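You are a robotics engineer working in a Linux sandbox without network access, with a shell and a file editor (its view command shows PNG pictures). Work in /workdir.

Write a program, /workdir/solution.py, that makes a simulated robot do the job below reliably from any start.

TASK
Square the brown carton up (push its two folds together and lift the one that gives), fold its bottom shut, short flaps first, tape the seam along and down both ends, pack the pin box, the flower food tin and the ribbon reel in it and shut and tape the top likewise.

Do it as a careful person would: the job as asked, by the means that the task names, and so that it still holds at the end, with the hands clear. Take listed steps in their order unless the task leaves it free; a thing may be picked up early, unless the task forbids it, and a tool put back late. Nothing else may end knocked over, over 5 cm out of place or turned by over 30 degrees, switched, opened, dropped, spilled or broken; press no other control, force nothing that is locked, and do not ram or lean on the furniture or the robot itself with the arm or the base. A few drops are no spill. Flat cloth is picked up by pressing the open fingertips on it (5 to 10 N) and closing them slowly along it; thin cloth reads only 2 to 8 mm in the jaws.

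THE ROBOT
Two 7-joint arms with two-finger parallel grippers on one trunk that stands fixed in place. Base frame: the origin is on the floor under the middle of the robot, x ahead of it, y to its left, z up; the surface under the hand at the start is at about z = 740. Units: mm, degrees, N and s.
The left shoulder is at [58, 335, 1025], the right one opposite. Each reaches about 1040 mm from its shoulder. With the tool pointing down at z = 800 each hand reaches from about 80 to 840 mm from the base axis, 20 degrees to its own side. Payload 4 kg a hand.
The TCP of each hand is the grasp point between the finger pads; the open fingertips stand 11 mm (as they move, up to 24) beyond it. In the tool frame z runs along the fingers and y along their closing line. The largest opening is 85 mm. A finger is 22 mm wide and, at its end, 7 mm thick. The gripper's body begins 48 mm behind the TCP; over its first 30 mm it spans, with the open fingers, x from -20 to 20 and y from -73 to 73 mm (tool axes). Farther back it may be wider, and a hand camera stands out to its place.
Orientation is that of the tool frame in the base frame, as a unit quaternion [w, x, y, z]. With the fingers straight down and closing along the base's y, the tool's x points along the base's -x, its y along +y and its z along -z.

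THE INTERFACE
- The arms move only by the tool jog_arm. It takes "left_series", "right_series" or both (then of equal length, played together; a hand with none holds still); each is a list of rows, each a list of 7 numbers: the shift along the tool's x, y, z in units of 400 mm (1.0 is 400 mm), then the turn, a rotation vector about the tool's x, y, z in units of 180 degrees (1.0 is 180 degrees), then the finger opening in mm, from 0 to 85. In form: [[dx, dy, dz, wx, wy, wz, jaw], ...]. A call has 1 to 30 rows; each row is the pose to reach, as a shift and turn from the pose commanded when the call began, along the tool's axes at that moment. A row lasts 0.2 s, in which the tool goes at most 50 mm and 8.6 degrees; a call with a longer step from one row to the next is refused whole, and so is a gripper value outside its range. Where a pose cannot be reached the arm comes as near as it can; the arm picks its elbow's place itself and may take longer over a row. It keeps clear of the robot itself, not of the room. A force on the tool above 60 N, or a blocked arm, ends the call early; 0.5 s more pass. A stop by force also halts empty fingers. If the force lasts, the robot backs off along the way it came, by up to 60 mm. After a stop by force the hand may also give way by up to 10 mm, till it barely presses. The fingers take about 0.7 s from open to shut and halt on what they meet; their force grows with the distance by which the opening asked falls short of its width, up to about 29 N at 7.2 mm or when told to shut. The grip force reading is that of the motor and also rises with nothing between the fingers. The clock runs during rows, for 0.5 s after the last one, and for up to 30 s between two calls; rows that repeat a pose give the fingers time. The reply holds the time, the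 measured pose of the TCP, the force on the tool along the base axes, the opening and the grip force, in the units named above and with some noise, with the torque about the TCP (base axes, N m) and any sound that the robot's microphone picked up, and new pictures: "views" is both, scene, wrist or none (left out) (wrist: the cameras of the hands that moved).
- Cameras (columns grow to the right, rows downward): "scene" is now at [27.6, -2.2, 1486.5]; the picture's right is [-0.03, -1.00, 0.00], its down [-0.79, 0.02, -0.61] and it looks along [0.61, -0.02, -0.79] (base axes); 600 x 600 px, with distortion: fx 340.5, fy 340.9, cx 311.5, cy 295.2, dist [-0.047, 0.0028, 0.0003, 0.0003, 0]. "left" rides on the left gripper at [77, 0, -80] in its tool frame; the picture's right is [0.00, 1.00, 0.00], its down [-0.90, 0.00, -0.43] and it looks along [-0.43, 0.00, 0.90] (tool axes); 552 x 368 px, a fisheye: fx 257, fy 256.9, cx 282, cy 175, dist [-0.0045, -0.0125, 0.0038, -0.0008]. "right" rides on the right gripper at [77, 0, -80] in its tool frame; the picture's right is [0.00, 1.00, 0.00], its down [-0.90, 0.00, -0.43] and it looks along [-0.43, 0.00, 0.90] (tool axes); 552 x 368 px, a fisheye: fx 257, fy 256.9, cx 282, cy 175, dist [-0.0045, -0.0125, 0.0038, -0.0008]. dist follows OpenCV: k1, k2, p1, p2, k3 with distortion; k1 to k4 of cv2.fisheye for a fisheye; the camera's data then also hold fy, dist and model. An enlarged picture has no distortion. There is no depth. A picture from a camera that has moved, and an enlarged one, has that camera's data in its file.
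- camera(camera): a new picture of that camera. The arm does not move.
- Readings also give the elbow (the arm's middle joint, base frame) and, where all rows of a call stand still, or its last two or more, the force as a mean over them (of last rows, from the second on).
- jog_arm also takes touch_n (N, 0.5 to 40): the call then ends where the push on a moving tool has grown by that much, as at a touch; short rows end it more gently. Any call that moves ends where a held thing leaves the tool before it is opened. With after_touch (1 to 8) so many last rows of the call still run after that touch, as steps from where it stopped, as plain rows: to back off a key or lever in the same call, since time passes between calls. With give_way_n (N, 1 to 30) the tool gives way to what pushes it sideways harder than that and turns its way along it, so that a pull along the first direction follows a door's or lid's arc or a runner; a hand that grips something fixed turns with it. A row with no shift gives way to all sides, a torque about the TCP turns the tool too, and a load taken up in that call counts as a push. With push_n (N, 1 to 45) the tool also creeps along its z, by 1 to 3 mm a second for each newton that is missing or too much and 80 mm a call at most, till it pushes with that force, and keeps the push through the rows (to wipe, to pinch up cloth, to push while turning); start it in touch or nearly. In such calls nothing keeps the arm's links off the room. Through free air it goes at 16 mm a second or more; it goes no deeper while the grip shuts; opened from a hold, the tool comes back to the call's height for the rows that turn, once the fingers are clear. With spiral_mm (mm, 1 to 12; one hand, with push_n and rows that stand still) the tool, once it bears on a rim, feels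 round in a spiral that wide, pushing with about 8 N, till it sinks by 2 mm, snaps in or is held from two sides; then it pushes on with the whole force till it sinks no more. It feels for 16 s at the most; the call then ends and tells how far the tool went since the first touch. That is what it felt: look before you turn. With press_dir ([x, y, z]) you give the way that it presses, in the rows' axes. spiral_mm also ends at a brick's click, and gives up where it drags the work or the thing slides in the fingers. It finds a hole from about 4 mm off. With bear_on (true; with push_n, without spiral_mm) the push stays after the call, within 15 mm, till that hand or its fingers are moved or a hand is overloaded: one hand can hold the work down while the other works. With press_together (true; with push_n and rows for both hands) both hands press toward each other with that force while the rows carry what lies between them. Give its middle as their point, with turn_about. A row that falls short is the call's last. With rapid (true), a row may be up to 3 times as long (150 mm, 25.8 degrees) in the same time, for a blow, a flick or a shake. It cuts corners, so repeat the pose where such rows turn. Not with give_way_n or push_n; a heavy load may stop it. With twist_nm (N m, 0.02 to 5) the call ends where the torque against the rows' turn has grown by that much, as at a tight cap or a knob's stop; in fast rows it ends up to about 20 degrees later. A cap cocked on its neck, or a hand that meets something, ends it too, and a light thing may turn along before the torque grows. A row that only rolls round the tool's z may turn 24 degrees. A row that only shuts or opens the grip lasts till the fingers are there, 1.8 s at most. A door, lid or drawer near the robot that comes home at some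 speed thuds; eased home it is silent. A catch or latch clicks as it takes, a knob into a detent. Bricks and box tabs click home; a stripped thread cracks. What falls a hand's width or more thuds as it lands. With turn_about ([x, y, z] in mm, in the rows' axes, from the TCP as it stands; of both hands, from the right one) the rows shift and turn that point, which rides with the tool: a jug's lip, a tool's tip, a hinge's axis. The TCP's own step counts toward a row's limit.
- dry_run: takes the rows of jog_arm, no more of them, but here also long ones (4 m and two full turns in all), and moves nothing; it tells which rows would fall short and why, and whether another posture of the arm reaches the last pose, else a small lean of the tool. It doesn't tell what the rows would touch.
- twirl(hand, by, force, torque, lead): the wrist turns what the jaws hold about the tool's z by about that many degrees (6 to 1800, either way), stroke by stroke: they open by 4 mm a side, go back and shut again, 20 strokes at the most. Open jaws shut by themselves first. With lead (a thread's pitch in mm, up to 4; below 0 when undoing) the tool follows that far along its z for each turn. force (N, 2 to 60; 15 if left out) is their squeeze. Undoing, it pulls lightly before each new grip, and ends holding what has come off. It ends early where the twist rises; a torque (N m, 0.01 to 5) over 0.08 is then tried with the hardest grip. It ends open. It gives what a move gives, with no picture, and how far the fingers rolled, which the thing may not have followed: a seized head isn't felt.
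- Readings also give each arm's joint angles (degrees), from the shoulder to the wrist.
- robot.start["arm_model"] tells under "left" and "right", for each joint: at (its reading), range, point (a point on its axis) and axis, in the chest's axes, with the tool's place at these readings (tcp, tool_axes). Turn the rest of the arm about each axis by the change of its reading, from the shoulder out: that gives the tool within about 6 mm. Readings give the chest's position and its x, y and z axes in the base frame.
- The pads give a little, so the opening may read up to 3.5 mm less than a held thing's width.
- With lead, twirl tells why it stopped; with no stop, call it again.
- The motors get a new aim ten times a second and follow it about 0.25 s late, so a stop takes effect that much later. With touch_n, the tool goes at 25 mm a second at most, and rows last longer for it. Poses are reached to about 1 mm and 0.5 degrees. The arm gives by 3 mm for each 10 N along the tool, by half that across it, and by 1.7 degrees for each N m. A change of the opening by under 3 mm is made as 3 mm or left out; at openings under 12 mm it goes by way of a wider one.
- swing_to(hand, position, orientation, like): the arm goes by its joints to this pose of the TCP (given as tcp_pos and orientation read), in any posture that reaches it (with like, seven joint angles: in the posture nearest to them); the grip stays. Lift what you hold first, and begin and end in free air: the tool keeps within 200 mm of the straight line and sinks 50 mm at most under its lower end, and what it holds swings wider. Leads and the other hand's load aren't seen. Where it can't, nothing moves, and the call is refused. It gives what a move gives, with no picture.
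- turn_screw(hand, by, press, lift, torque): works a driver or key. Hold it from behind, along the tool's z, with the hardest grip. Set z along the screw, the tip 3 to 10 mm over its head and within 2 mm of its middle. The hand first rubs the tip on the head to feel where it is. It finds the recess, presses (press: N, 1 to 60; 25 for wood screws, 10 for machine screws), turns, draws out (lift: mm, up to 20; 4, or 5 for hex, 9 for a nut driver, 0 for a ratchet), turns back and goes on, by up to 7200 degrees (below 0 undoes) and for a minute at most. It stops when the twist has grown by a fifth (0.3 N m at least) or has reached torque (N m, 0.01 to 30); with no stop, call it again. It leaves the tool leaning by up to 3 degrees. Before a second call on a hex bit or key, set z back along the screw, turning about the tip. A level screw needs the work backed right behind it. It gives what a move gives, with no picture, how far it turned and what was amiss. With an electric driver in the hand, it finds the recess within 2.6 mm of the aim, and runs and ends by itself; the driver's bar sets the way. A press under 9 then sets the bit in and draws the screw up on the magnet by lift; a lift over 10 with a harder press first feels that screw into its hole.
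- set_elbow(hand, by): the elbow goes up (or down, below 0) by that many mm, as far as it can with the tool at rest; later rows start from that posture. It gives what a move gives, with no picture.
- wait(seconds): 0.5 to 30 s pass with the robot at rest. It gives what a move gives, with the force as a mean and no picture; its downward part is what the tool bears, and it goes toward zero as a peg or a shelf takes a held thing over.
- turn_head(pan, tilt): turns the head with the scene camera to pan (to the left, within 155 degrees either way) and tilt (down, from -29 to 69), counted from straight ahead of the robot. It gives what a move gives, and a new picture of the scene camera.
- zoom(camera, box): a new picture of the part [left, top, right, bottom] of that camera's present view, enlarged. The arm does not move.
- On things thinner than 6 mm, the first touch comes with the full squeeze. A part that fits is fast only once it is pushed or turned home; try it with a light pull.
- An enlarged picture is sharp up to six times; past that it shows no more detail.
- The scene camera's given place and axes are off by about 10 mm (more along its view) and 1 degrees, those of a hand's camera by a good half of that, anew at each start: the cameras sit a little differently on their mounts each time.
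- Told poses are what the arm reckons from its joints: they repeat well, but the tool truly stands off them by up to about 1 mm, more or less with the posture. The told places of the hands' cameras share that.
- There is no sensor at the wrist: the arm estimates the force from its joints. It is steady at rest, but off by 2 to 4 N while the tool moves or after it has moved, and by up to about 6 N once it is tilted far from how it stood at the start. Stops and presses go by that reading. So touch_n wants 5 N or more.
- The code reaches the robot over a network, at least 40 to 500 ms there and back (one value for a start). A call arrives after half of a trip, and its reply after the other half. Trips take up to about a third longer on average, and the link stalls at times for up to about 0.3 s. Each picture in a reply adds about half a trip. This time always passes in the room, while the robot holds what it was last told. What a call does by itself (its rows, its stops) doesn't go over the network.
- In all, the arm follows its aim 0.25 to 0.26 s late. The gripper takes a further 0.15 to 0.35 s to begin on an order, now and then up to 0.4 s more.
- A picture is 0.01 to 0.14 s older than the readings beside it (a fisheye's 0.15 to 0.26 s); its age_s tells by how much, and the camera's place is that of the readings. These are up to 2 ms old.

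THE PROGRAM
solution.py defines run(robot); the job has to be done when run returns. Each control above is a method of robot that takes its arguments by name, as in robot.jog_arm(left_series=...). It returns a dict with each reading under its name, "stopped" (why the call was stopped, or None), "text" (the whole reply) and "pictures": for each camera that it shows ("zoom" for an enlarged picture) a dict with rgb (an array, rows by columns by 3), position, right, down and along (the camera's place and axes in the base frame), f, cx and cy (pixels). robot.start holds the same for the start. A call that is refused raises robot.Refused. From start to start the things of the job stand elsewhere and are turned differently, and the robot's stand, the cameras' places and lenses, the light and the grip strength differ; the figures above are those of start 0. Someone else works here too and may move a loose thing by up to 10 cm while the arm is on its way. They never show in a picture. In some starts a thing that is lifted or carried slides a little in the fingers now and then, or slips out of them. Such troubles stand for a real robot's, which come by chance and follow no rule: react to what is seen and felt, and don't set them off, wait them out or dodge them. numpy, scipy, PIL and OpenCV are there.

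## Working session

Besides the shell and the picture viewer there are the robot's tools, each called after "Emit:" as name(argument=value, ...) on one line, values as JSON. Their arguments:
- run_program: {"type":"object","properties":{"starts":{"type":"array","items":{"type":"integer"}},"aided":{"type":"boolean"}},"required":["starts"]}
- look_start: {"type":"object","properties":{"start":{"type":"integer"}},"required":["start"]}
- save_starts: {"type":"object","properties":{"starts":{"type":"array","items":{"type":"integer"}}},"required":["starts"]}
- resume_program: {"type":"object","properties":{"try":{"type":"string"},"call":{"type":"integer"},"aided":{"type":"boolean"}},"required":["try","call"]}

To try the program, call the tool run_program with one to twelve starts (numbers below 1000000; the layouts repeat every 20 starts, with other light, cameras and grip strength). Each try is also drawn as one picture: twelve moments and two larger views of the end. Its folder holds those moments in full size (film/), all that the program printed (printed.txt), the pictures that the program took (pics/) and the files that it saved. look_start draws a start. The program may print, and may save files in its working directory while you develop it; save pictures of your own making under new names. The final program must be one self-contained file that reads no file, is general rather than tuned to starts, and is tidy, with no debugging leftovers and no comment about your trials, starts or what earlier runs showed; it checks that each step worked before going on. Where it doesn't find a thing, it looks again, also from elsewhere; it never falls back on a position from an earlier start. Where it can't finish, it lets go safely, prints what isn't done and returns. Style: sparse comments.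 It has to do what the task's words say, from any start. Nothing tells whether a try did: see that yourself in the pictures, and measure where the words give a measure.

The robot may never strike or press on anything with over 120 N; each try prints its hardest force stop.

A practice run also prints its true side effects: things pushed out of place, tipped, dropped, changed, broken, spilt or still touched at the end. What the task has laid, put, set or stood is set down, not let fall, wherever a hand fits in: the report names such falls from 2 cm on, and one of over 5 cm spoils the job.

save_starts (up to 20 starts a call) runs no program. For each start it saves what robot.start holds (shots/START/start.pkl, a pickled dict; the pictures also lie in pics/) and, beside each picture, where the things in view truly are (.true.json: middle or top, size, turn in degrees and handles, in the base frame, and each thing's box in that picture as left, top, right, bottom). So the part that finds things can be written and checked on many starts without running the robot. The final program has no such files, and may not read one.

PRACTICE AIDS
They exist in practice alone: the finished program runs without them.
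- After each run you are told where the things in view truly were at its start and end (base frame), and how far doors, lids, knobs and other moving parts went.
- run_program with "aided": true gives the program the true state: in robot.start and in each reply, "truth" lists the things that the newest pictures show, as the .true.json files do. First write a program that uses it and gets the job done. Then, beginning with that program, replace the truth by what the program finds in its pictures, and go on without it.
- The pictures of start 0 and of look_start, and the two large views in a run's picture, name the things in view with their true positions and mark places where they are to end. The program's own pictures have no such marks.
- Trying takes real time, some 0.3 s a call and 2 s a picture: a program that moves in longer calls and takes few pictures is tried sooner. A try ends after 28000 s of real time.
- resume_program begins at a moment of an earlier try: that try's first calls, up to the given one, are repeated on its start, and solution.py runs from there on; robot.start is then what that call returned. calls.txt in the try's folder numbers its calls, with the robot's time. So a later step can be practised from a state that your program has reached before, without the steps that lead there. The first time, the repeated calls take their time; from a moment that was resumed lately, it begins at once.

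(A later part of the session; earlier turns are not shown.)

```bash
cd /workdir; ls; ls dev dev/parts; wc -l dev/parts/*; cat dev/parts/a_base.py dev/parts/b_models.py
```

```text
dev
m.png
m2.png
pics
runs
shots
solution.py
start0
dev:
__pycache__
build.sh
ed.py
fitgun.py
geo.py
harness.py
iktape.py
iktest.py
lib.py
mont.py
parts
plancheck.py
prof.py
prog.py
scan.py
steps.py
topall.py
vis.py

dev/parts:
a_base.py
b_models.py
c_vision.py
d_arms.py
e_plan.py
f_job.py
  107 dev/parts/a_base.py
  174 dev/parts/b_models.py
  213 dev/parts/c_vision.py
  112 dev/parts/d_arms.py
  100 dev/parts/e_plan.py
  737 dev/parts/f_job.py
 1443 total
"""Square a flat carton up, tape its bottom, pack three things in it and tape its top."""
import re
from collections import namedtuple

import cv2
import numpy as np
from scipy import ndimage
from scipy.optimize import least_squares
from scipy.spatial.transform import Rotation

X, Y, Z = np.eye(3)
TABLE = 740.0
SIDE = {'left': 1, 'right': -1}

Pose = namedtuple('Pose', 'p R jaw')
Place = namedtuple('Place', 'p R')
Stowing = namedtuple('Stowing', 'width lower slide facing leans')


class Failed(Exception):
    """A step did not have the result that it should have."""


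# ---------------------------------------------------------------- geometry

def vec(*values):
    return np.array(values, float)


def cos(degrees):
    return np.cos(np.radians(degrees))


def sin(degrees):
    return np.sin(np.radians(degrees))


def norm(v):
    return np.linalg.norm(v, axis=-1)


def unit(v):
    return v / norm(v)[..., None]


def at_height(p, z):
    return vec(p[0], p[1], z)


def heading(v):
    return np.degrees(np.arctan2(v[1], v[0]))


def direction(yaw):
    return vec(cos(yaw), sin(yaw), 0)


def wrap(degrees, middle=0):
    return (degrees - middle + 180) % 360 + middle - 180


def toward(v, way):
    """v or its opposite, whichever points more along way."""
    return v if v @ way >= 0 else -v


def turned(rotvec):
    return Rotation.from_rotvec(rotvec).as_matrix()


def rot(axis, degrees):
    return turned(unit(axis) * np.radians(degrees))


def rotvec(R):
    return Rotation.from_matrix(R).as_rotvec()


def frame(z, x):
    z = unit(z)
    x = unit(x - z * (x @ z))
    return np.column_stack([x, np.cross(z, x), z])


def down(yaw):
    return frame(-Z, -direction(yaw))


def leaning(way, degrees, camera):
    """Fingers down but tipped toward way, with the hand's camera on the given side."""
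    return frame(way * sin(degrees) - Z * cos(degrees), camera)


def tip_length(jaw):
    return np.sqrt(57.15 ** 2 - (jaw / 2 - 5) ** 2) - 32.1 - 0.6 * (1 - jaw / 85)


def touching(R, jaw, point, normal):
    """The pose in which the fingertips just touch a face at this point."""
    half = 11 * abs(normal @ R[:, 0]) + (jaw / 2 + 7) * abs(normal @ R[:, 1])
    return Pose(point + normal * half - R[:, 2] * tip_length(jaw), R, jaw)


def shifted(pose, by):
    return pose._replace(p=pose.p + by)


# ---------------------------------------------------------------- shapes

PLAIN, CARD, TAPE, RED, BLUE, GREEN, DARK, WHITE = range(8)


class Prism:
    """A convex outline drawn out along z. A model is a list of these."""

    def __init__(self, colour, outline, low, high, origin=np.zeros(3), axes=np.eye(3)):
        self.colour = colour
        a, b = (origin + np.c_[outline, np.full(len(outline), z)] @ axes.T for z in (low, high))
        after = np.roll(np.arange(len(a)), -1)
        self.edges = [*zip(a, a[after]), *zip(b, b[after]), *zip(a, b)]
        sides = unit(np.cross(a[after] - a, axes[:, 2]))
        sides *= np.sign(sides[0] @ (a[0] - a.mean(0)))
        self.normals = np.vstack([sides, -axes[:, 2], axes[:, 2]])
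        self.offsets = (self.normals * np.vstack([a, a[0], b[0]])).sum(1)


def rectangle(x0, x1, y0, y1):
    return [(x0, y0), (x1, y0), (x1, y1), (x0, y1)]


def circle(radius, x=0, y=0):
    return [(x + radius * cos(a), y + radius * sin(a)) for a in range(0, 360, 15)]


def link(a, b, radius):
    along = heading(np.subtract(b, a))
    return [(end[0] + radius * cos(along + turn + k), end[1] + radius * sin(along + turn + k))
            for end, turn in ((b, 0), (a, 180)) for k in (-90, -45, 0, 45, 90)]


# The carton's axes: u along its seams, h from bottom to top, d across; the origin is its middle.
HALF_U, HALF_D, BOARD, FLAP = 100, 70, 3.5, 71
HINGE = {'short': 47, 'long': 51}
BOTTOM, TOP = -1, 1


def carton_model(skew, folds):
    """skew is 90 when it is square; folds holds four flap angles for either end."""
    rise = 2 * HALF_D * vec(cos(skew), 0, sin(skew))
    left, right = vec(-HALF_U, 0, -HALF_D), vec(HALF_U, 0, -HALF_D)
    corners = [left, right, right + rise, left + rise]
    model = []
    for i, kind in enumerate(('long', 'short') * 2):
        a, b = corners[i], corners[(i + 1) % 4]
        along, half = unit(b - a), norm(b - a) / 2
        out = np.cross(Y, along)
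        middle = (a + b + out * BOARD) / 2
        wall = rectangle(-half, half, -HINGE[kind], HINGE[kind])
        model.append(Prism(CARD, wall, -BOARD / 2, BOARD / 2, middle, np.c_[along, Y, out]))
        for end in (BOTTOM, TOP):
            way = end * Y * cos(folds[end][i]) - out * sin(folds[end][i])
            model.append(Prism(CARD, rectangle(BOARD - half, half - BOARD, 0, FLAP), -BOARD / 2, BOARD / 2,
                               middle + end * Y * HINGE[kind], np.c_[along, way, np.cross(along, way)]))
    return model


# The gun's axes: x from handle to nose, z along its roll, upward as it lies on its side plate.
ROLLER, ROLLER_RADIUS = vec(141.5, -50.5, 0), 12
GUN_GRIP, GUN_HEIGHT = vec(-48, -17, -1), 29
GUN = [Prism(RED, rectangle(-151, -25, -27, -8), -16, 15),
       Prism(TAPE, circle(54.5, 36.5, 8), -24, 24),
       Prism(RED, circle(37.5, 36.5, 8), -24, 24.5),
       Prism(PLAIN, circle(ROLLER_RADIUS, *ROLLER[:2]), -25, 25)]

CALIBRATION_JAW = 58
FINGERS = [Prism(colour, np.array(outline) * (1, side), -half, half, axes=np.c_[Z, Y, -X])
           for side in (1, -1) for colour, half, outline in (
               (DARK, 18, link((-77.7, 61.8), (-30.4, 54.6), 5.7)),
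               (DARK, 19, link((-75.6, 13.1), (-24, 36.1), 6)),
               (DARK, 13, [(-36, 48.4), (-24.4, 52.5), (-21, 42.9), (-33.6, 39.8)]),
               (DARK, 7, rectangle(-30, 13, 36, 42.5)),
               (PLAIN, 11, rectangle(-18.6, 19.7, 28.5, 36)),
               (DARK, 15, [(-77, 0), (-77, 40), (-49.6, 18), (-47.5, 15), (-47.5, 0)]))]


class Thing:
    """Something on the table. discs are (x, y, radius, height) in its own axes and cover it."""

    def __init__(self, name, colour, model, height, discs, symmetry):
        self.name, self.colour, self.model, self.symmetry = name, colour, model, symmetry
        self.height, self.discs = height, np.array(discs, float)
        self.place = Place(vec(0, 0, TABLE + height / 2), np.eye(3))
        self.packed = False

    def middle(self):
        return self.place.p

    def radius(self):
        return (norm(self.discs[:, :2]) + self.discs[:, 2]).max()

    def posts(self):
        """Upright cylinders (x, y, radius, top) that the hands have to keep clear of."""
        feet = self.place.p + self.discs[:, :2] @ self.place.R[:, :2].T
        return np.c_[feet[:, :2], self.discs[:, 2], TABLE + self.discs[:, 3]]


class Carton(Thing):
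    def __init__(self):
        super().__init__('carton', CARD, None, 2 * (HALF_D + BOARD), [], 180)
        self.skew, self.folds = 2, {BOTTOM: [0] * 4, TOP: [0] * 4}
        self.reshape()

    def reshape(self):
        self.model = carton_model(self.skew, self.folds)

    def middle(self):
        return self.place.p + self.place.R @ vec(cos(self.skew), 0, sin(self.skew) - 1) * HALF_D

    def radius(self):
        return 165 + 45 * cos(self.skew)

    def posts(self):
        marks = np.vstack([np.linspace(a, b, 12) for prism in self.model for a, b in prism.edges[:4]])
        marks = self.place.p + marks @ self.place.R.T
        return np.c_[marks[:, :2], np.full(len(marks), 6), marks[:, 2] + BOARD]

    def seam(self):
        """The way along the seam toward the robot."""
        return toward(self.place.R[:, 0], -X)


def tape_gun():
    discs = [(36, 8, 55, 58), (105, -35, 28, 54), (141, -50, 14, 55), (-15, 5, 30, 4)]
    discs += [(x, -17, 13, 45) for x in range(-142, -20, 15)]
    return Thing('tape gun', RED, GUN, 2 * GUN_HEIGHT, discs, 360)


def leaflet():
    sheet = Prism(WHITE, rectangle(-210, 210, 0, 282), -1, 0, -Z * 132, frame(Z * sin(20) - X * cos(20), -Y))
    discs = [(x, y, 10, 3 * x + 15) for x in (10, 35, 60, 85) for y in range(-200, 201, 20)]
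    return Thing('leaflet', WHITE, [sheet], 264, discs, 360)


def goods():
    """Each thing to pack, its width in the jaws, and how it goes in.

    It is lowered and then slid along the seam, to stations counted from the carton's middle away from the
    robot. The hand's camera faces the same way (1) or back (-1), and the wrist leans toward it.
    """
    box = [Prism(BLUE, rectangle(-40, 40, -25, 25), -14, 14)]
    reel = [Prism(RED, circle(26.5), -15, 15)]
    tin = [Prism(GREEN, circle(24.5), -20, 20), Prism(PLAIN, circle(25.7), 10, 19.5)]
    halves = [(x, 0, 32, 28) for x in (-17, 17)]
    return {Thing('pin box', BLUE, box, 28, halves, 180): Stowing(50, -50, -59, 1, (15, 22)),
            Thing('ribbon reel', RED, reel, 30, [(0, 0, 27, 30)], 0): Stowing(54, 64, 72, -1, (22, 28)),
            Thing('flower food tin', GREEN, tin, 40, [(0, 0, 26, 40)], 0): Stowing(52, 12, 12, 1, (-12, -25))}


TABLE_EDGE = [Prism(CARD, rectangle(0, 2, -400, 400), -30, 0)]


def gaps(points, posts):
    """Distance from each point to each post."""
    aside = norm(points[..., None, :2] - posts[:, :2]) - posts[:, 2]
    return np.hypot(np.maximum(aside, 0), np.maximum(points[..., None, 2] - posts[:, 3], 0))


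def clearance(pose, posts):
    half = pose.jaw / 2
    balls = np.array([ball for s in (1, -1) for ball in (
        (0, s * (half + 5), 12, 11), (0, s * (half + 7), -8, 11), (0, s * (half + 22), -30, 15),
        (0, s * 56, -72, 17), (55, s * 25, -143, 27))] + [
        (79, 0, -92, 23), (-35, 0, -98, 22), (0, 0, -90, 40), (0, 0, -160, 47), (0, 0, -235, 47), (0, 0, -310, 50)])
    return (gaps(pose.p + balls[:, :3] @ pose.R.T, posts) - balls[:, 3:]).min()


def stretch(hand, pose):
    """The share of the arm's length that the pose takes."""
    return norm(pose.p - pose.R[:, 2] * 310 - vec(58, SIDE[hand] * 335, 1025)) / 725
```

```bash
cd /workdir; cat dev/parts/c_vision.py dev/parts/d_arms.py
```

```text
# ---------------------------------------------------------------- finding things in pictures

def cast(model, eye, rays):
    """Depth, face normal and colour of what each ray meets first."""
    depth, normal, colour = np.full(len(rays), 1e6), np.zeros_like(rays), np.full(len(rays), PLAIN)
    for prism in model:
        slope = rays @ prism.normals.T + 1e-12
        reach = (prism.offsets - prism.normals @ eye) / slope
        enter = np.where(slope < 0, reach, -np.inf)
        near = enter.max(1)
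        hit = (near < np.where(slope > 0, reach, np.inf).min(1)) & (near < depth)
        depth[hit], normal[hit], colour[hit] = near[hit], prism.normals[enter.argmax(1)[hit]], prism.colour
    return depth, normal, colour


def visible_edges(model, eye, spacing):
    """Points on the edges that show from eye, the way across each, and the colours on both sides."""
    a, b = np.array([edge for prism in model for edge in prism.edges]).transpose(1, 0, 2)
    counts = np.maximum(1, norm(b - a) / spacing).astype(int)
    share = np.concatenate([(np.arange(n) + 0.5) / n for n in counts])
    along = np.repeat(b - a, counts, 0)
    points = np.repeat(a, counts, 0) + along * share[:, None]
    across = unit(np.cross(along, points - eye))
    (d1, n1, c1), (d2, n2, c2) = (cast(model, eye, unit(points + across * k - eye)) for k in (0.6, -0.6))
    differ = (c1 != c2) | (abs(d1 - d2) > 12) | ((n1 * n2).sum(1) < 0.9)
    keep = differ & (abs(np.minimum(d1, d2) - norm(points - eye)) < 3.5)
    return points[keep], across[keep], c1[keep], c2[keep]


def ramp(value, none, full):
    return np.clip((value - none) / (full - none), 0, 1)


def blurred(image, sigma):
    return cv2.GaussianBlur(image, (0, 0), sigma)


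def gradient(image):
    return np.stack([cv2.Sobel(image, -1, 1, 0), cv2.Sobel(image, -1, 0, 1)], -1) / 8


class Picture:
    """An enlarged picture. white is the table's colour; mount corrects the camera's given pose."""

    def __init__(self, shot, white=None, mount=np.zeros(6)):
        axes = np.column_stack([shot['right'], shot['down'], shot['along']])
        self.eye = np.array(shot['position']) + axes @ mount[:3]
        self.axes = axes @ turned(np.radians(mount[3:]))
        self.f, self.centre = shot['f'], vec(shot['cx'], shot['cy'])
        rgb = blurred(shot['rgb'].astype(np.float32), 0.8) + 2
        self.rgb = rgb / np.float32(np.median(rgb) if white is None else white)
        self.fields = {}

    def project(self, points):
        local = (points - self.eye) @ self.axes
        return self.centre + self.f * local[..., :2] / local[..., 2:]

    def sample(self, image, points):
        """The image's values at rows of points."""
        return cv2.remap(image, self.project(points).astype(np.float32), None, cv2.INTER_LINEAR)

    def mask(self, colour):
        r, g, b = self.rgb.transpose(2, 0, 1)
        light = (r + g + b) / 3
        warm, purple = (r - b) / (3 * light), (r - 2 * g + b) / (3 * light)
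        ramps = {CARD: ((warm, .06, .13), (purple, .18, .1)),
                 TAPE: ((warm, .24, .32), (purple, .18, .1)),
                 RED: ((purple, .1, .22),),
                 BLUE: ((warm, -.1, -.2),),
                 GREEN: ((purple, -.1, -.22),),
                 DARK: ((light, .62, .45),),
                 WHITE: ((light, 1.1, 1.4),)}[colour]
        return np.prod([ramp(*arguments) for arguments in ramps], 0)

    def field(self, colour, sigma):
        """The slope of a colour's mask or, for PLAIN, the doubled direction of any edge."""
        key = colour, round(sigma, 1)
        if key not in self.fields:
            if colour != PLAIN:
                self.fields[key] = gradient(blurred(self.mask(colour), sigma)) * (2.5 * sigma)
            else:
                slope = gradient(np.log(self.rgb))
                gx, gy = slope[..., 0], slope[..., 1]
                scale = blurred((gx * gx + gy * gy).sum(2), 3) + 0.02 ** 2
                doubled = np.dstack([(gx * gx - gy * gy).sum(2), (2 * gx * gy).sum(2)]) / scale[..., None]
                self.fields[key] = blurred(doubled, sigma) * (0.4 * sigma)
        return self.fields[key]

    def agreement(self, model, place, blur):
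        """Points on the model's edges, and a function that tells how well they match the picture at some shifts."""
        points, across, outer, inner = visible_edges(model, (self.eye - place.p) @ place.R, max(3, 2 * blur - 2))
        points, across = points @ place.R.T + place.p, across @ place.R.T
        nx, ny = unit(self.project(points + across) - self.project(points)).T
        sigma = max(1.2, blur * self.f / norm(place.p - self.eye))
        weights = {PLAIN: np.c_[nx * nx - ny * ny, 2 * nx * ny] / len(points)}
        borders = max(1, np.sum(outer != inner))
        for colour in {*outer, *inner} - {PLAIN}:
            sign = (outer == colour) * 1.0 - (inner == colour)
            weights[colour] = np.c_[nx, ny] * sign[:, None] * min(1, blur / 3) / borders

        def match(marks, shifts=np.zeros((1, 3))):
            marks, shifts = (np.float32(v @ self.axes).T for v in (marks - self.eye, shifts))
            x, y, z = np.ascontiguousarray(marks)[:, None] + np.ascontiguousarray(shifts)[..., None]
            pixels = [k / z * np.float32(self.f) + np.float32(centre) for k, centre in zip((x, y), self.centre)]
            return sum(cv2.remap(self.field(colour, sigma), *pixels, cv2.INTER_LINEAR).reshape(len(z), -1)
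                       @ np.float32(weight).ravel() for colour, weight in weights.items())
        return points, match

    def score(self, model, place):
        points, match = self.agreement(model, place, 2)
        return match(points)[0]

    def fit(self, model, place, reach, turn, plane=np.eye(3), finest=0.3):
        """Slide and turn the model in a plane, coarse to fine, till its edges lie on the picture's."""
        step = np.clip(reach / 6, 2, 9)
        while step > finest:
            points, match = self.agreement(model, place, step * 0.8)
            middle = points.mean(0)
            notch = np.degrees(step / norm(points - middle).max())
            shifts = step * np.arange(-(reach // step), reach // step + 1)
            shifts = np.dstack(np.meshgrid(shifts, shifts)).reshape(-1, 2) @ plane[:, :2].T
            options = []
            for degrees in notch * np.arange(-(turn // notch), turn // notch + 1):
                R = rot(plane[:, 2], degrees)
                scores = match((points - middle) @ R.T + middle, shifts)
                options.append((scores.max(), R, shifts[scores.argmax()]))
            _, R, shift = max(options, key=lambda option: option[0])
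            place = Place(middle + R @ (place.p - middle) + shift, R @ place.R)
            reach, turn, step = step * 1.25, min(turn, notch * 1.25), step / 2.5
        return place

    def best(self, model, places):
        return max(places, key=lambda place: self.score(model, place))

    def search(self, thing):
        """The likeliest place of a thing anywhere in the picture, lying as it did."""
        middle, radius = thing.middle(), thing.radius()
        grid = np.stack(np.meshgrid(np.arange(280, 900, 5.), np.arange(-750, 450, 5.), middle[2]), -1)[:, :, 0]
        mask = self.sample(self.mask(thing.colour), grid)
        size = radius / 15 if thing.colour == CARD else 4
        blobs = blurred(mask, size) - blurred(mask, 2 * size)
        peaks = np.flatnonzero(blobs == ndimage.maximum_filter(blobs, 15))
        places = []
        for seed in grid.reshape(-1, 3)[peaks[np.argsort(-blobs.flat[peaks])[:4]]]:
            for yaw in range(0, max(thing.symmetry, 1), 60):
                R = rot(Z, yaw)
                start = Place(seed + R @ (thing.place.p - middle), R @ thing.place.R)
                places.append(self.fit(thing.model, start, min(radius * 0.7, 110), min(thing.symmetry, 33), finest=2))
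        return self.fit(thing.model, self.best(thing.model, places), 8, min(thing.symmetry, 4))

    def share(self, colour, points):
        return self.sample(self.mask(colour), np.array([points])).mean()


class Eyes:
    def __init__(self, robot):
        self.robot = robot
        self.scene = robot.turn_head(pan=-10, tilt=50)['pictures']['scene']
        self.white, self.mount = None, np.zeros(6)

    def shot(self, centre, radius):
        view = centre - self.scene['position']
        depth = view @ self.scene['along']
        size = self.scene['rgb'].shape[0]
        half = np.clip(self.scene['f'] * radius * norm(view) / depth ** 2, size / 12, size / 2)
        middle = vec(self.scene['cx'], self.scene['cy'])
        middle += self.scene['f'] * vec(view @ self.scene['right'], view @ self.scene['down']) / depth
        corner = np.clip(middle - half, 0, size - 2 * half).astype(int)
        box = [*corner.tolist(), *(corner + int(2 * half)).tolist()]
        return self.robot.zoom(camera='scene', box=box)['pictures']['zoom']

    def look(self, centre, radius):
        return Picture(self.shot(centre, radius), self.white, self.mount)

    def look_from(self, hand):
        return Picture(self.robot.zoom(camera=hand, box=[112, 5, 452, 345])['pictures']['zoom'], self.white)

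    def overview(self):
        """The whole work place; the commonest colour on the table sets the white."""
        shot = self.shot(vec(560, -130, TABLE + 60), 480)
        grid = np.stack(np.meshgrid(np.arange(430, 720, 4.), np.arange(-620, 260, 4.), TABLE), -1)[:, :, 0]
        picture = Picture(shot, 1, self.mount)
        colours = picture.sample(picture.rgb, grid).reshape(-1, 3)
        colours = colours[colours.all(1)]
        tints = colours / colours.sum(1, keepdims=True)
        near = np.ones(len(tints), bool)
        for spread in (0.05, 0.03, 0.02):
            near = norm(tints - np.median(tints[near], 0)) < spread
        self.white = np.median(colours[near], 0)
        return Picture(shot, self.white, self.mount)

    def calibrate(self, views):
        """Correct the scene camera's pose by pictures of the fingers at known poses. Returns the misfit in mm."""
        for reach, turn in ((50, 4), (12, 2), (4, 1)):
            marks = []
            for shot, poses in views:
                picture = Picture(shot, None, self.mount)
                for pose in poses:
                    seen = picture.fit(FINGERS, Place(pose.p, pose.R), reach, turn, frame(pose.p - picture.eye, Y))
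                    ray = unit(seen.p - 35 * seen.R[:, 2] - picture.eye) @ picture.axes
                    marks.append((ray, pose.p - 35 * pose.R[:, 2]))
            rays, points = map(np.array, zip(*marks))
            axes = np.column_stack([self.scene[key] for key in ('right', 'down', 'along')])

            def misfit(mount):
                local = ((points - self.scene['position']) @ axes - mount[:3]) @ turned(np.radians(mount[3:]))
                return np.cross(local, rays)

            self.mount = least_squares(lambda mount: np.r_[misfit(mount).ravel(), mount / (25, 25, 40, 2, 2, 2)],
                                       self.mount, loss='soft_l1').x
        return np.sort(norm(misfit(self.mount)))[-2]


# ---------------------------------------------------------------- moving the arms

def between(a, b, share):
    return Pose(a.p + (b.p - a.p) * share, a.R @ turned(rotvec(a.R.T @ b.R) * share), a.jaw + (b.jaw - a.jaw) * share)


def tilt_and_yaw(hand, R):
    """The yaw is counted within the range of that hand's last joint."""
    axis = np.cross(R[:, 2], Z)
    tilt = axis * np.arccos(np.clip(-R[2, 2], -1, 1)) / max(norm(axis), 1e-9)
    return tilt, wrap(heading(-turned(-tilt) @ R[:, 0]), SIDE[hand] * 145)


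class Arms:
    """Takes the hands through poses in the base frame. Ways are given as {hand: [poses]}."""

    def __init__(self, robot):
        self.robot, self.reply = robot, robot.start
        self.aim = {hand: self.pose(hand)._replace(jaw=85) for hand in SIDE}
        self.carrying = set()
        self.heard = []

    def pose(self, hand):
        R = Rotation.from_quat(np.roll(self.reply[hand + '_orientation'], -1)).as_matrix()
        return Pose(np.array(self.reply[hand + '_tcp_pos']), R, self.reply[hand + '_gripper_width'])

    def force(self, hand):
        return np.array(self.reply[hand + '_contact_force'])

    def moment(self, hand):
        return np.array(self.reply[hand + '_moment'])

    def forget_aims(self):
        self.aim = {hand: self.pose(hand)._replace(jaw=aim.jaw) for hand, aim in self.aim.items()}

    def row(self, hand, pose):
        aim = self.aim[hand]
        return [*map(float, (pose.p - aim.p) @ aim.R / 400), *map(float, rotvec(aim.R.T @ pose.R) / np.pi),
                float(np.clip(pose.jaw, 0, 85))]

    def play(self, rows, **options):
        """Returns True if a touch ended it."""
        while True:
            count = min(30, *map(len, rows.values()))
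            self.reply = self.robot.jog_arm(**options, **{
                hand + '_series': [self.row(hand, pose) for pose in poses[:count]] for hand, poses in rows.items()})
            text, stopped = self.reply['text'], self.reply['stopped']
            self.heard += re.findall(r'\w+', ' '.join(re.findall(r'heard: (.*)', text)))
            if stopped and (row := re.search(r'row (\d+)', stopped)):
                count = min(count, int(row[1]))
            self.aim.update({hand: poses[count - 1] for hand, poses in rows.items()})
            misses = [(norm(self.aim[hand].p - self.pose(hand).p),
                       np.degrees(norm(rotvec(self.aim[hand].R.T @ self.pose(hand).R)))) for hand in rows]
            if stopped or 'out of reach' in text:
                self.forget_aims()
            if stopped and 'left the tool' in stopped:
                if any(f'{hand} hand' in stopped for hand in self.carrying):
                    raise Failed('it slipped out of the fingers')
                rows = {hand: [between(self.aim[hand], poses[count - 1], 0.5)] + poses[count - 1:]
                        for hand, poses in rows.items()}
                continue
            if stopped and 'touch_n' in options and 'as was asked' in stopped:
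                return True
            if stopped:
                raise Failed(stopped)
            if 'out of reach' in text and any(far > 20 or askew > 10 for far, askew in misses):
                raise Failed('a pose is out of reach')
            rows = {hand: poses[count:] for hand, poses in rows.items()}
            if not all(rows.values()):
                return False
            if 'out of reach' in text:
                rows = {hand: [between(self.aim[hand], poses[0], k) for k in (1 / 3, 2 / 3)] + poses
                        for hand, poses in rows.items()}

    def move(self, ways, step=40, turn=8, hold=0, **options):
        """Straight from pose to pose, at most step mm and turn degrees a row; hold rows let the force settle."""
        rows = {hand: [self.aim[hand]] for hand in ways}
        for i in range(max(map(len, ways.values()))):
            legs = {hand: (rows[hand][-1], way[min(i, len(way) - 1)]) for hand, way in ways.items()}
            count = max(int(max(norm(b.p - a.p) / step, np.degrees(norm(rotvec(a.R.T @ b.R))) / turn) * 0.999) + 1
                        for a, b in legs.values())
            for hand, (a, b) in legs.items():
                rows[hand] += [between(a, b, k / count) for k in range(1, count + 1)]
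        return self.play({hand: poses[1:] + poses[-1:] * hold for hand, poses in rows.items()}, **options)

    def together(self, stages, **options):
        """stages is a list of {hand: pose}."""
        return self.move({hand: [stage[hand] for stage in stages] for hand in stages[0]}, **options)

    def fly(self, goals, **options):
        """Through free air, turning each hand the way round that its wrist allows."""
        ways, count = {}, 1
        for hand, goal in goals.items():
            ways[hand] = start, end = self.aim[hand], goal
            (tilt0, yaw0), (tilt1, yaw1) = tilt_and_yaw(hand, start.R), tilt_and_yaw(hand, end.R)
            turn = np.hypot(np.degrees(norm(tilt1 - tilt0)), yaw1 - yaw0)
            count = max(count, int(max(norm(end.p - start.p) / 45, turn / 7.6)) + 1)
        for hand, (start, end) in ways.items():
            (tilt0, yaw0), (tilt1, yaw1) = tilt_and_yaw(hand, start.R), tilt_and_yaw(hand, end.R)
            ways[hand] = [Pose(start.p + (end.p - start.p) * k,
                               turned(tilt0 + (tilt1 - tilt0) * k) @ down(yaw0 + (yaw1 - yaw0) * k), end.jaw)
                          for k in np.arange(1, count + 1) / count]
        self.move(ways, step=48, turn=8.3, **options)

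    def shift(self, shifts, **options):
        return self.move({hand: [shifted(self.aim[hand], by)] for hand, by in shifts.items()}, **options)

    def grip(self, hand, jaw):
        self.play({hand: [self.aim[hand]._replace(jaw=jaw)]})
        return self.pose(hand).jaw
```

```bash
cd /workdir; cat dev/parts/e_plan.py; cat dev/harness.py; cat dev/ed.py dev/build.sh
```

```text
# ---------------------------------------------------------------- planning

FLAT_HALF = vec(HALF_U + HALF_D, HINGE['long'] + FLAP)
HANDS_HALF = vec(HALF_U + HALF_D + 62, 70)
GRASP_HEIGHT = 20


def excess(value, low, high):
    return np.maximum(0, np.maximum(low - value, value - high))


def overlap(x, y, yaw, half, posts):
    """How deep the posts stand in a rectangle at each of these places; below 0, how far off they are."""
    dx, dy = posts[:, 0] - x[..., None], posts[:, 1] - y[..., None]
    c, s = cos(yaw)[..., None], sin(yaw)[..., None]
    u, h = abs(dx * c + dy * s) - half[0], abs(dy * c - dx * s) - half[1]
    distance = np.hypot(np.maximum(u, 0), np.maximum(h, 0)) + np.minimum(np.maximum(u, h), 0)
    return (posts[:, 2] - distance).max(-1)


def drag_route(start, fixed, movable, edge):
    """Places (x, y, yaw) by which the flat carton gets to lie across the robot with room at both folds.

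    fixed is the posts that must not be touched, movable those of each thing that could be set aside.
    The route holds only the start if the carton lies well enough.
    """
    cell, origin = vec(12, 12, 5), np.array((18, 20, 36))
    x, y, yaw = np.meshgrid(*[at + size * np.arange(-k, k) for at, size, k in zip(start, cell, origin)], indexing='ij')
    flat, hands = (overlap(x, y, yaw, half, fixed) for half in (FLAT_HALF, HANDS_HALF))
    final = (8 * excess(wrap(yaw, -90), -96, -84) + 2 * excess(x, max(470, edge + 110), 590) + excess(y, -215, -70)
             + 1.5 * np.maximum(np.maximum(flat, hands) + 15, 0) + 10 * np.maximum(np.maximum(flat, hands), 0))
    toll = 0.5 * np.maximum(flat + 8, 0) + 0.3 * excess(x, edge + 85, 720)
    for posts in movable:
        flat, hands = (overlap(x, y, yaw, half, posts) for half in (FLAT_HALF, HANDS_HALF))
        final += 30 * ramp(np.maximum(flat, hands), -12, 0)
        toll += 2 * ramp(flat, 0, 10)
    toll[[0, -1]] = toll[:, [0, -1]] = 1e6
    steps = np.stack(np.meshgrid(*[(-1, 0, 1)] * 3, indexing='ij'), -1)
    cost = final
    for _ in range(60):
        cost = np.minimum(final, toll + ndimage.grey_erosion(cost, structure=-norm(steps), mode='wrap'))
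    route = [origin]
    while cost[tuple(route[-1] % cost.shape)] < final[tuple(route[-1] % cost.shape)] and len(route) < 70:
        options = [(cost[tuple((route[-1] + step) % cost.shape)] + norm(step), tuple(step))
                   for step in steps.reshape(-1, 3) if step.any()]
        route.append(route[-1] + min(options)[1])
    if final[tuple(origin)] - final[tuple(route[-1] % cost.shape)] < 45:
        route = route[:1]
    return start + (route - origin) * cell


def hindrance(route, posts):
    """How deep the posts stand in the flat carton's way or where the hands need room at its folds."""
    return max(overlap(*route.T, FLAT_HALF, posts).max() - 12, overlap(*route[-1:].T, HANDS_HALF, posts).max())


def free_spot(thing, route, posts, edge):
    """The nearest place for a thing that is clear of the carton's route and of other things."""
    options = []
    for x in np.arange(edge + 50, 680, 15):
        for y in np.arange(60, 275, 15):
            shift = at_height((x, y), thing.place.p[2]) - thing.place.p
            moved = thing.posts() + (*shift[:2], 0, 0)
            room = (gaps(moved[:, :3] * (1, 1, 0), posts).min(1) - moved[:, 2]).min()
            options.append((norm(shift) + 8 * max(0, hindrance(route, moved) + 25) + 4 * max(0, 50 - room), shift))
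    return min(options, key=lambda option: option[0])[1]


def work_spot(posts, edge, foot):
    """Where the carton can be turned and taped: clear of the table's edge, the leaflet and loose things."""
    spots = np.stack(np.meshgrid(np.arange(470, 590, 5.), np.arange(-190, -85, 5.), TABLE), -1).reshape(-1, 3)
    cost = (3 * excess(spots[:, 0], edge + 116, foot - 209) + 0.15 * norm(spots - vec(510, -135, TABLE))
            + np.maximum(0, 175 - gaps(spots, posts).min(1)))
    return spots[cost.argmin()]


def holding(middle, camera, lean, roll, jaw):
    """The left hand's pose with this point between the pads."""
    R = rot(camera, roll) @ leaning(-camera, lean, camera)
    return Pose(middle - R[:, 2] * 8, R, jaw)


def best_grasp(thing, stowing, posts):
    """The pose in which to take a thing, and its lean."""
    yaws = heading(thing.place.R[:, 0]) + np.arange(0, 360, thing.symmetry or 15)
    options = []
    for yaw in yaws:
        for lean in stowing.leans:
            for roll in (0, -10, 10, -18, 18):
                height = TABLE + GRASP_HEIGHT + 45 * abs(sin(roll))
                pose = holding(at_height(thing.place.p, height), direction(yaw), lean, roll, stowing.width + 22)
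                wrist = tilt_and_yaw('left', pose.R)[1]
                room = min(clearance(shifted(pose, Z * lift), posts) for lift in (0, 40))
                cost = (abs(roll) + 0.3 * abs(lean) + 4 * excess(room, 12, np.inf) + 2 * excess(wrist, 0, 280)
                        + 0.03 * abs(wrist - 90 * (1 + stowing.facing))
                        + 2000 * excess(stretch('left', shifted(pose, Z * 60)), 0.42, 0.95))
                options.append((cost, pose, lean))
    return min(options, key=lambda option: option[0])[1:]


import sys,os,glob,pickle,time,traceback,re
sys.path.insert(0,'/workdir/dev')
from vis import *
import prog
class Proxy:
    def __init__(s,robot):
        s._r=robot; s.start=robot.start; s.Refused=robot.Refused; s.t=robot.start['time']; s.truth={}; s.n=0; s.shot=None; s.log=open('moves.txt','w'); s.last=robot.start
    def __getattr__(s,k):
        f=getattr(s._r,k)
        def call(**kw):
            r=f(**kw); s.t=r.get('time',s.t)
            if 'left_tcp_pos' in r: s.last=r
            if r.get('pictures'):
                t=r.get('truth') or []
                s.truth={o['name'].replace('brown carton ',''):o for o in (t['things'] if isinstance(t,dict) else t)}
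            if k=='zoom':
                s.shot=r['pictures']['zoom']; s.n+=1
                d=dict(s.shot); d['rgb']=cv2.imencode('.png',d['rgb'])[1]
                pickle.dump(dict(shot=d,truth=s.truth,t=s.t,r={a:b for a,b in s.last.items() if a.startswith(('left_','right_'))},camera=kw['camera']),open('z%02d.pkl'%s.n,'wb'))
            ex=' // '.join(l for l in r['text'].split('\n') if not l.startswith(('time','left_','right_','chest','head','truth','stops so far')) and 'joints allow a turn' not in l)
            if k=='jog_arm':
                who=[f.name+':%d'%f.lineno for f in traceback.extract_stack() if f.filename.endswith('prog.py') and f.name not in ('play','move','together','shift')][-2:]
                o='[%.1f] %s'%(s.t,'>'.join(who))
                for h in SIDE:
                    if h+'_series' not in kw and norm(np.array(r[h+'_contact_force']))>5: o+=' | (%s F%s)'%(h[0],np.array(r[h+'_contact_force']))
                    if h+'_series' in kw: o+=' | %s%d %s F%s M%s w%.1f q%s'%(h[0],len(kw[h+'_series']),np.round(r[h+'_tcp_pos']).astype(int),np.array(r[h+'_contact_force']),np.round(np.array(r[h+'_moment'])*100).astype(int),r[h+'_gripper_width'],np.round(r[h+'_joint angles']).astype(int))
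                s.log.write(re.sub(r'\s+',' ',o).replace('[ ','[')+(' !! '+ex if ex else '')+'\n'); s.log.flush()
                if 'out of reach' in ex or (r['stopped'] and 'left the tool' not in ex): print('   ![%.0f] %s %s'%(s.t,who[-1],ex[:330]),flush=True)
            return r
        return call
FL={BOTTOM:['front bottom flap','right bottom flap','back bottom flap','left bottom flap'],TOP:['front top flap','right top flap','back top flap','left top flap']}
def true_frame(t):
    h=u=None
    for k in ('right wall','back wall','left wall'):
        if k in t: h=-vec(*t[k]['axis'])
    for k,sg in (('front bottom flap',-1),('front top flap',1),('back bottom flap',1),('back top flap',-1)):
        if k in t: u=sg*vec(*t[k]['axis']); break
    if h is None or u is None or 'brown carton' not in t: return None
    R=frame(np.cross(u,h),u)
    return Place(vec(*t['brown carton']['centre'])+R[:,2]*71.75,R)
def compare(job,thing,t):
    o='%s %s yaw %.1f'%(thing.name,thing.place.p,heading(thing.place.R[:,0] if abs(thing.place.R[2,0])<.7 else thing.place.R[:,2]))
    if thing is job.carton:
        o+=' skew %d'%thing.skew; f=true_frame(t)
        if f: o+=' ERR %s %s'%(thing.place.p-f.p,np.degrees(rotvec(thing.place.R@f.R.T)))
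        if 'left wall' in t: o+=' true skew %d'%t['left wall']['now']
        if t: o+=' folds '+' '.join('/'.join(str(int(t[k]['now'])) if k in t else '?' for k in FL[e]) for e in FL)
    else:
        c=[v for k,v in t.items() if k.endswith(thing.name) and 'centre' in v]
        if c: o+=' ERR %s %.1f'%(thing.place.p-c[0]['centre'],(heading(thing.place.R[:,0])-c[0]['yaw']+90)%180-90 if thing.symmetry else 0)+(' tilt %d'%c[0]['tilt'] if c[0]['tilt']>2 else '')
    return o
def instrument(job,px):
    def save(pic,items,tag): cv2.imwrite('v%02d_%s.jpg'%(px.n,tag.replace(' ','_')),draw(px.shot,pic,items))
    last={}
    look=job.eyes.look
    def look2(*a): last['p']=look(*a); return last['p']
    job.eyes.look=look2
    def wrapm(name,after):
        f=getattr(job,name)
        def g(*a):
            try: r=f(*a)
            except Failed:
                after(None,*a); raise
            after(r,*a); return r
        setattr(job,name,g)
    def loc(r,thing):
        p=last['p']; print('  [%.0f] z%02d %.2f %s'%(px.t,px.n,p.score(thing.model,thing.place),compare(job,thing,px.truth)),'' if r else 'FAILED',flush=True); save(p,[(thing.model,thing.place)],thing.name)
    wrapm('locate',loc)
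    wrapm('measure_skew',lambda r,*a: loc(1,job.carton))
    wrapm('measure_folds',lambda r,*a: (print('   folds',r),loc(1,job.carton)))
    def gun(r):
        tool=job.arms.pose('right'); h=job.gun_in_hand; pl=Place(tool.p+tool.R@h.p,tool.R@h.R); o=''
        g=px.truth.get('red tape gun')
        if g:
            c=(vec(*g['centre'])-tool.p)@tool.R; v=(vec(*g['centre'])-g['handles'][0])@tool.R; o='true %s tau %.1f'%(c,np.degrees(np.arctan2(v[2],v[0])))
        print('  [%.0f] z%02d %.2f gun in hand'%(px.t,px.n,last['p'].score(GUN,pl)),h.p,r,o,flush=True); save(last['p'],[(GUN,pl)],'held')
    wrapm('measure_gun',gun)
def state(job):
    d={k:v for k,v in job.__dict__.items() if k not in ('arms','eyes') and not callable(v)}
    for k in ('arms','eyes'): d[k]={a:b for a,b in getattr(job,k).__dict__.items() if a!='robot' and not callable(b)}
    return d
def begin(robot):
    px=Proxy(robot); first=0
    if robot.start['time']>1:
        best=None
        for f in glob.glob('/workdir/runs/*/step_*.pkl'):
            if abs(float(f.split('_')[-1][:-4])-robot.start['time'])<.06:
                d=pickle.load(open(f,'rb'))
                if all(norm(np.subtract(d['arms']['reply'][h+'_tcp_pos'],robot.start[h+'_tcp_pos']))<1 for h in SIDE) and (best is None or f>best[0]): best=f,d
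        print('state',best[0]); first=int(best[0].split('_')[-2]); d=best[1]
        job=Job.__new__(Job); job.arms=Arms.__new__(Arms); job.eyes=Eyes.__new__(Eyes)
        for k in ('arms','eyes'): getattr(job,k).__dict__.update(d.pop(k)); getattr(job,k).robot=px
        job.__dict__.update(d)
        fresh=[Carton(),tape_gun(),leaflet(),*goods()]
        for a,b in zip([job.gun,job.leaflet,*job.goods],fresh[1:]): a.model=b.model
        job.goods=dict(zip(job.goods,goods().values()))
    else: job=Job(px)
    instrument(job,px)
    return job,px,first
def go(robot,last=99,retry=False):
    job,px,first=begin(robot); t0=time.time()
    for i,(name,f,*a) in list(enumerate(job.steps()))[first:last+1]:
        pickle.dump(state(job),open('step_%02d_%.1f.pkl'%(i,px.t),'wb'))
        print('== %d %s  t=%.1f real=%d'%(i,name,px.t,time.time()-t0),flush=True)
        try:
            if retry:
                if not job.attempt(name,f,*a): return job,px
            else: f(*a)
        except Failed as e:
            print('FAILED',e); print(' > '.join('%s:%d'%(f.name,f.lineno) for f in traceback.extract_tb(e.__traceback__) if f.filename.endswith('prog.py'))); px.camera(camera='scene'); return job,px
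        if i==0: print('  mount',job.eyes.mount)
        if i==1: print('  edge %.0f leaflet %s white %s'%(job.edge,job.leaflet.place.p,job.eyes.white))
    pickle.dump(state(job),open('step_%02d_%.1f.pkl'%(i+1,px.t),'wb'))
    print('== end t=%.1f real=%d'%(px.t,time.time()-t0))
    return job,px
def mid(robot,run,step):
    """A job in the middle of a step: the state of that step's beginning, the arms as they are."""
    px=Proxy(robot); d=pickle.load(open(glob.glob('/workdir/runs/%s/step_%02d_*.pkl'%(run,step))[0],'rb'))
    job=Job.__new__(Job); job.eyes=Eyes.__new__(Eyes); job.eyes.__dict__.update(d.pop('eyes')); job.eyes.robot=px
    d.pop('arms'); job.__dict__.update(d); job.arms=Arms(px); job.arms.aim={h:job.arms.pose(h) for h in SIDE}
    instrument(job,px); return job,px
def tape_state(job,px,free,tag=''):
    a=job.arms; s=job.carton.seam(); w=np.cross(Z,s); t=a.pose('right'); h=job.gun_in_hand; R=t.R@h.R; r=t.p+t.R@(h.p+h.R@ROLLER)-job.on_lid(0,0); F=a.force('right')-free
    print('%s roller s%.1f w%.1f z%.1f pitch %.1f | F s%.1f w%.1f z%.1f M%s L%s %s'%(tag,r@s,r@w,r[2],np.degrees(np.arctan2(R[:,0]@s,-R[2,0])),F@s,F@w,F[2],a.moment('right')*100,a.force('left'),a.heard),flush=True); a.heard.clear()
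def true_gun(job,px):
    t=job.arms.pose('right'); job.eyes.look(job.on_lid(130,0),170); g=px.truth.get('red tape gun')
    if g:
        c=(vec(*g['centre'])-t.p)@t.R; v=(vec(*g['centre'])-g['handles'][0])@t.R; print('   z%02d true gun %s tau %.1f'%(px.n,c,np.degrees(np.arctan2(v[2],v[0]))),'carton',true_frame(px.truth) and true_frame(px.truth).p)
import subprocess
def rep(part,old,new):
    import glob
    p=glob.glob('/workdir/dev/parts/%s_*.py'%part)[0]; s=open(p).read()
    assert s.count(old)==1,(s.count(old),old[:80])
    open(p,'w').write(s.replace(old,new))
def between(part,start,end,new):
    import glob
    p=glob.glob('/workdir/dev/parts/%s_*.py'%part)[0]; s=open(p).read()
    assert s.count(start)==1,(s.count(start),start)
    a=s.index(start); b=s.index(end,a+1) if end else len(s)
    open(p,'w').write(s[:a]+new+s[b:])
def build():
    subprocess.run('sh /workdir/dev/build.sh; cd /workdir/dev; python3 -c "import prog"; wc -l prog.py; awk \'length>120{print FILENAME": "FNR" long"}\' prog.py',shell=True)
cd /workdir/dev; cat parts/[a-z]_*.py > prog.py
```

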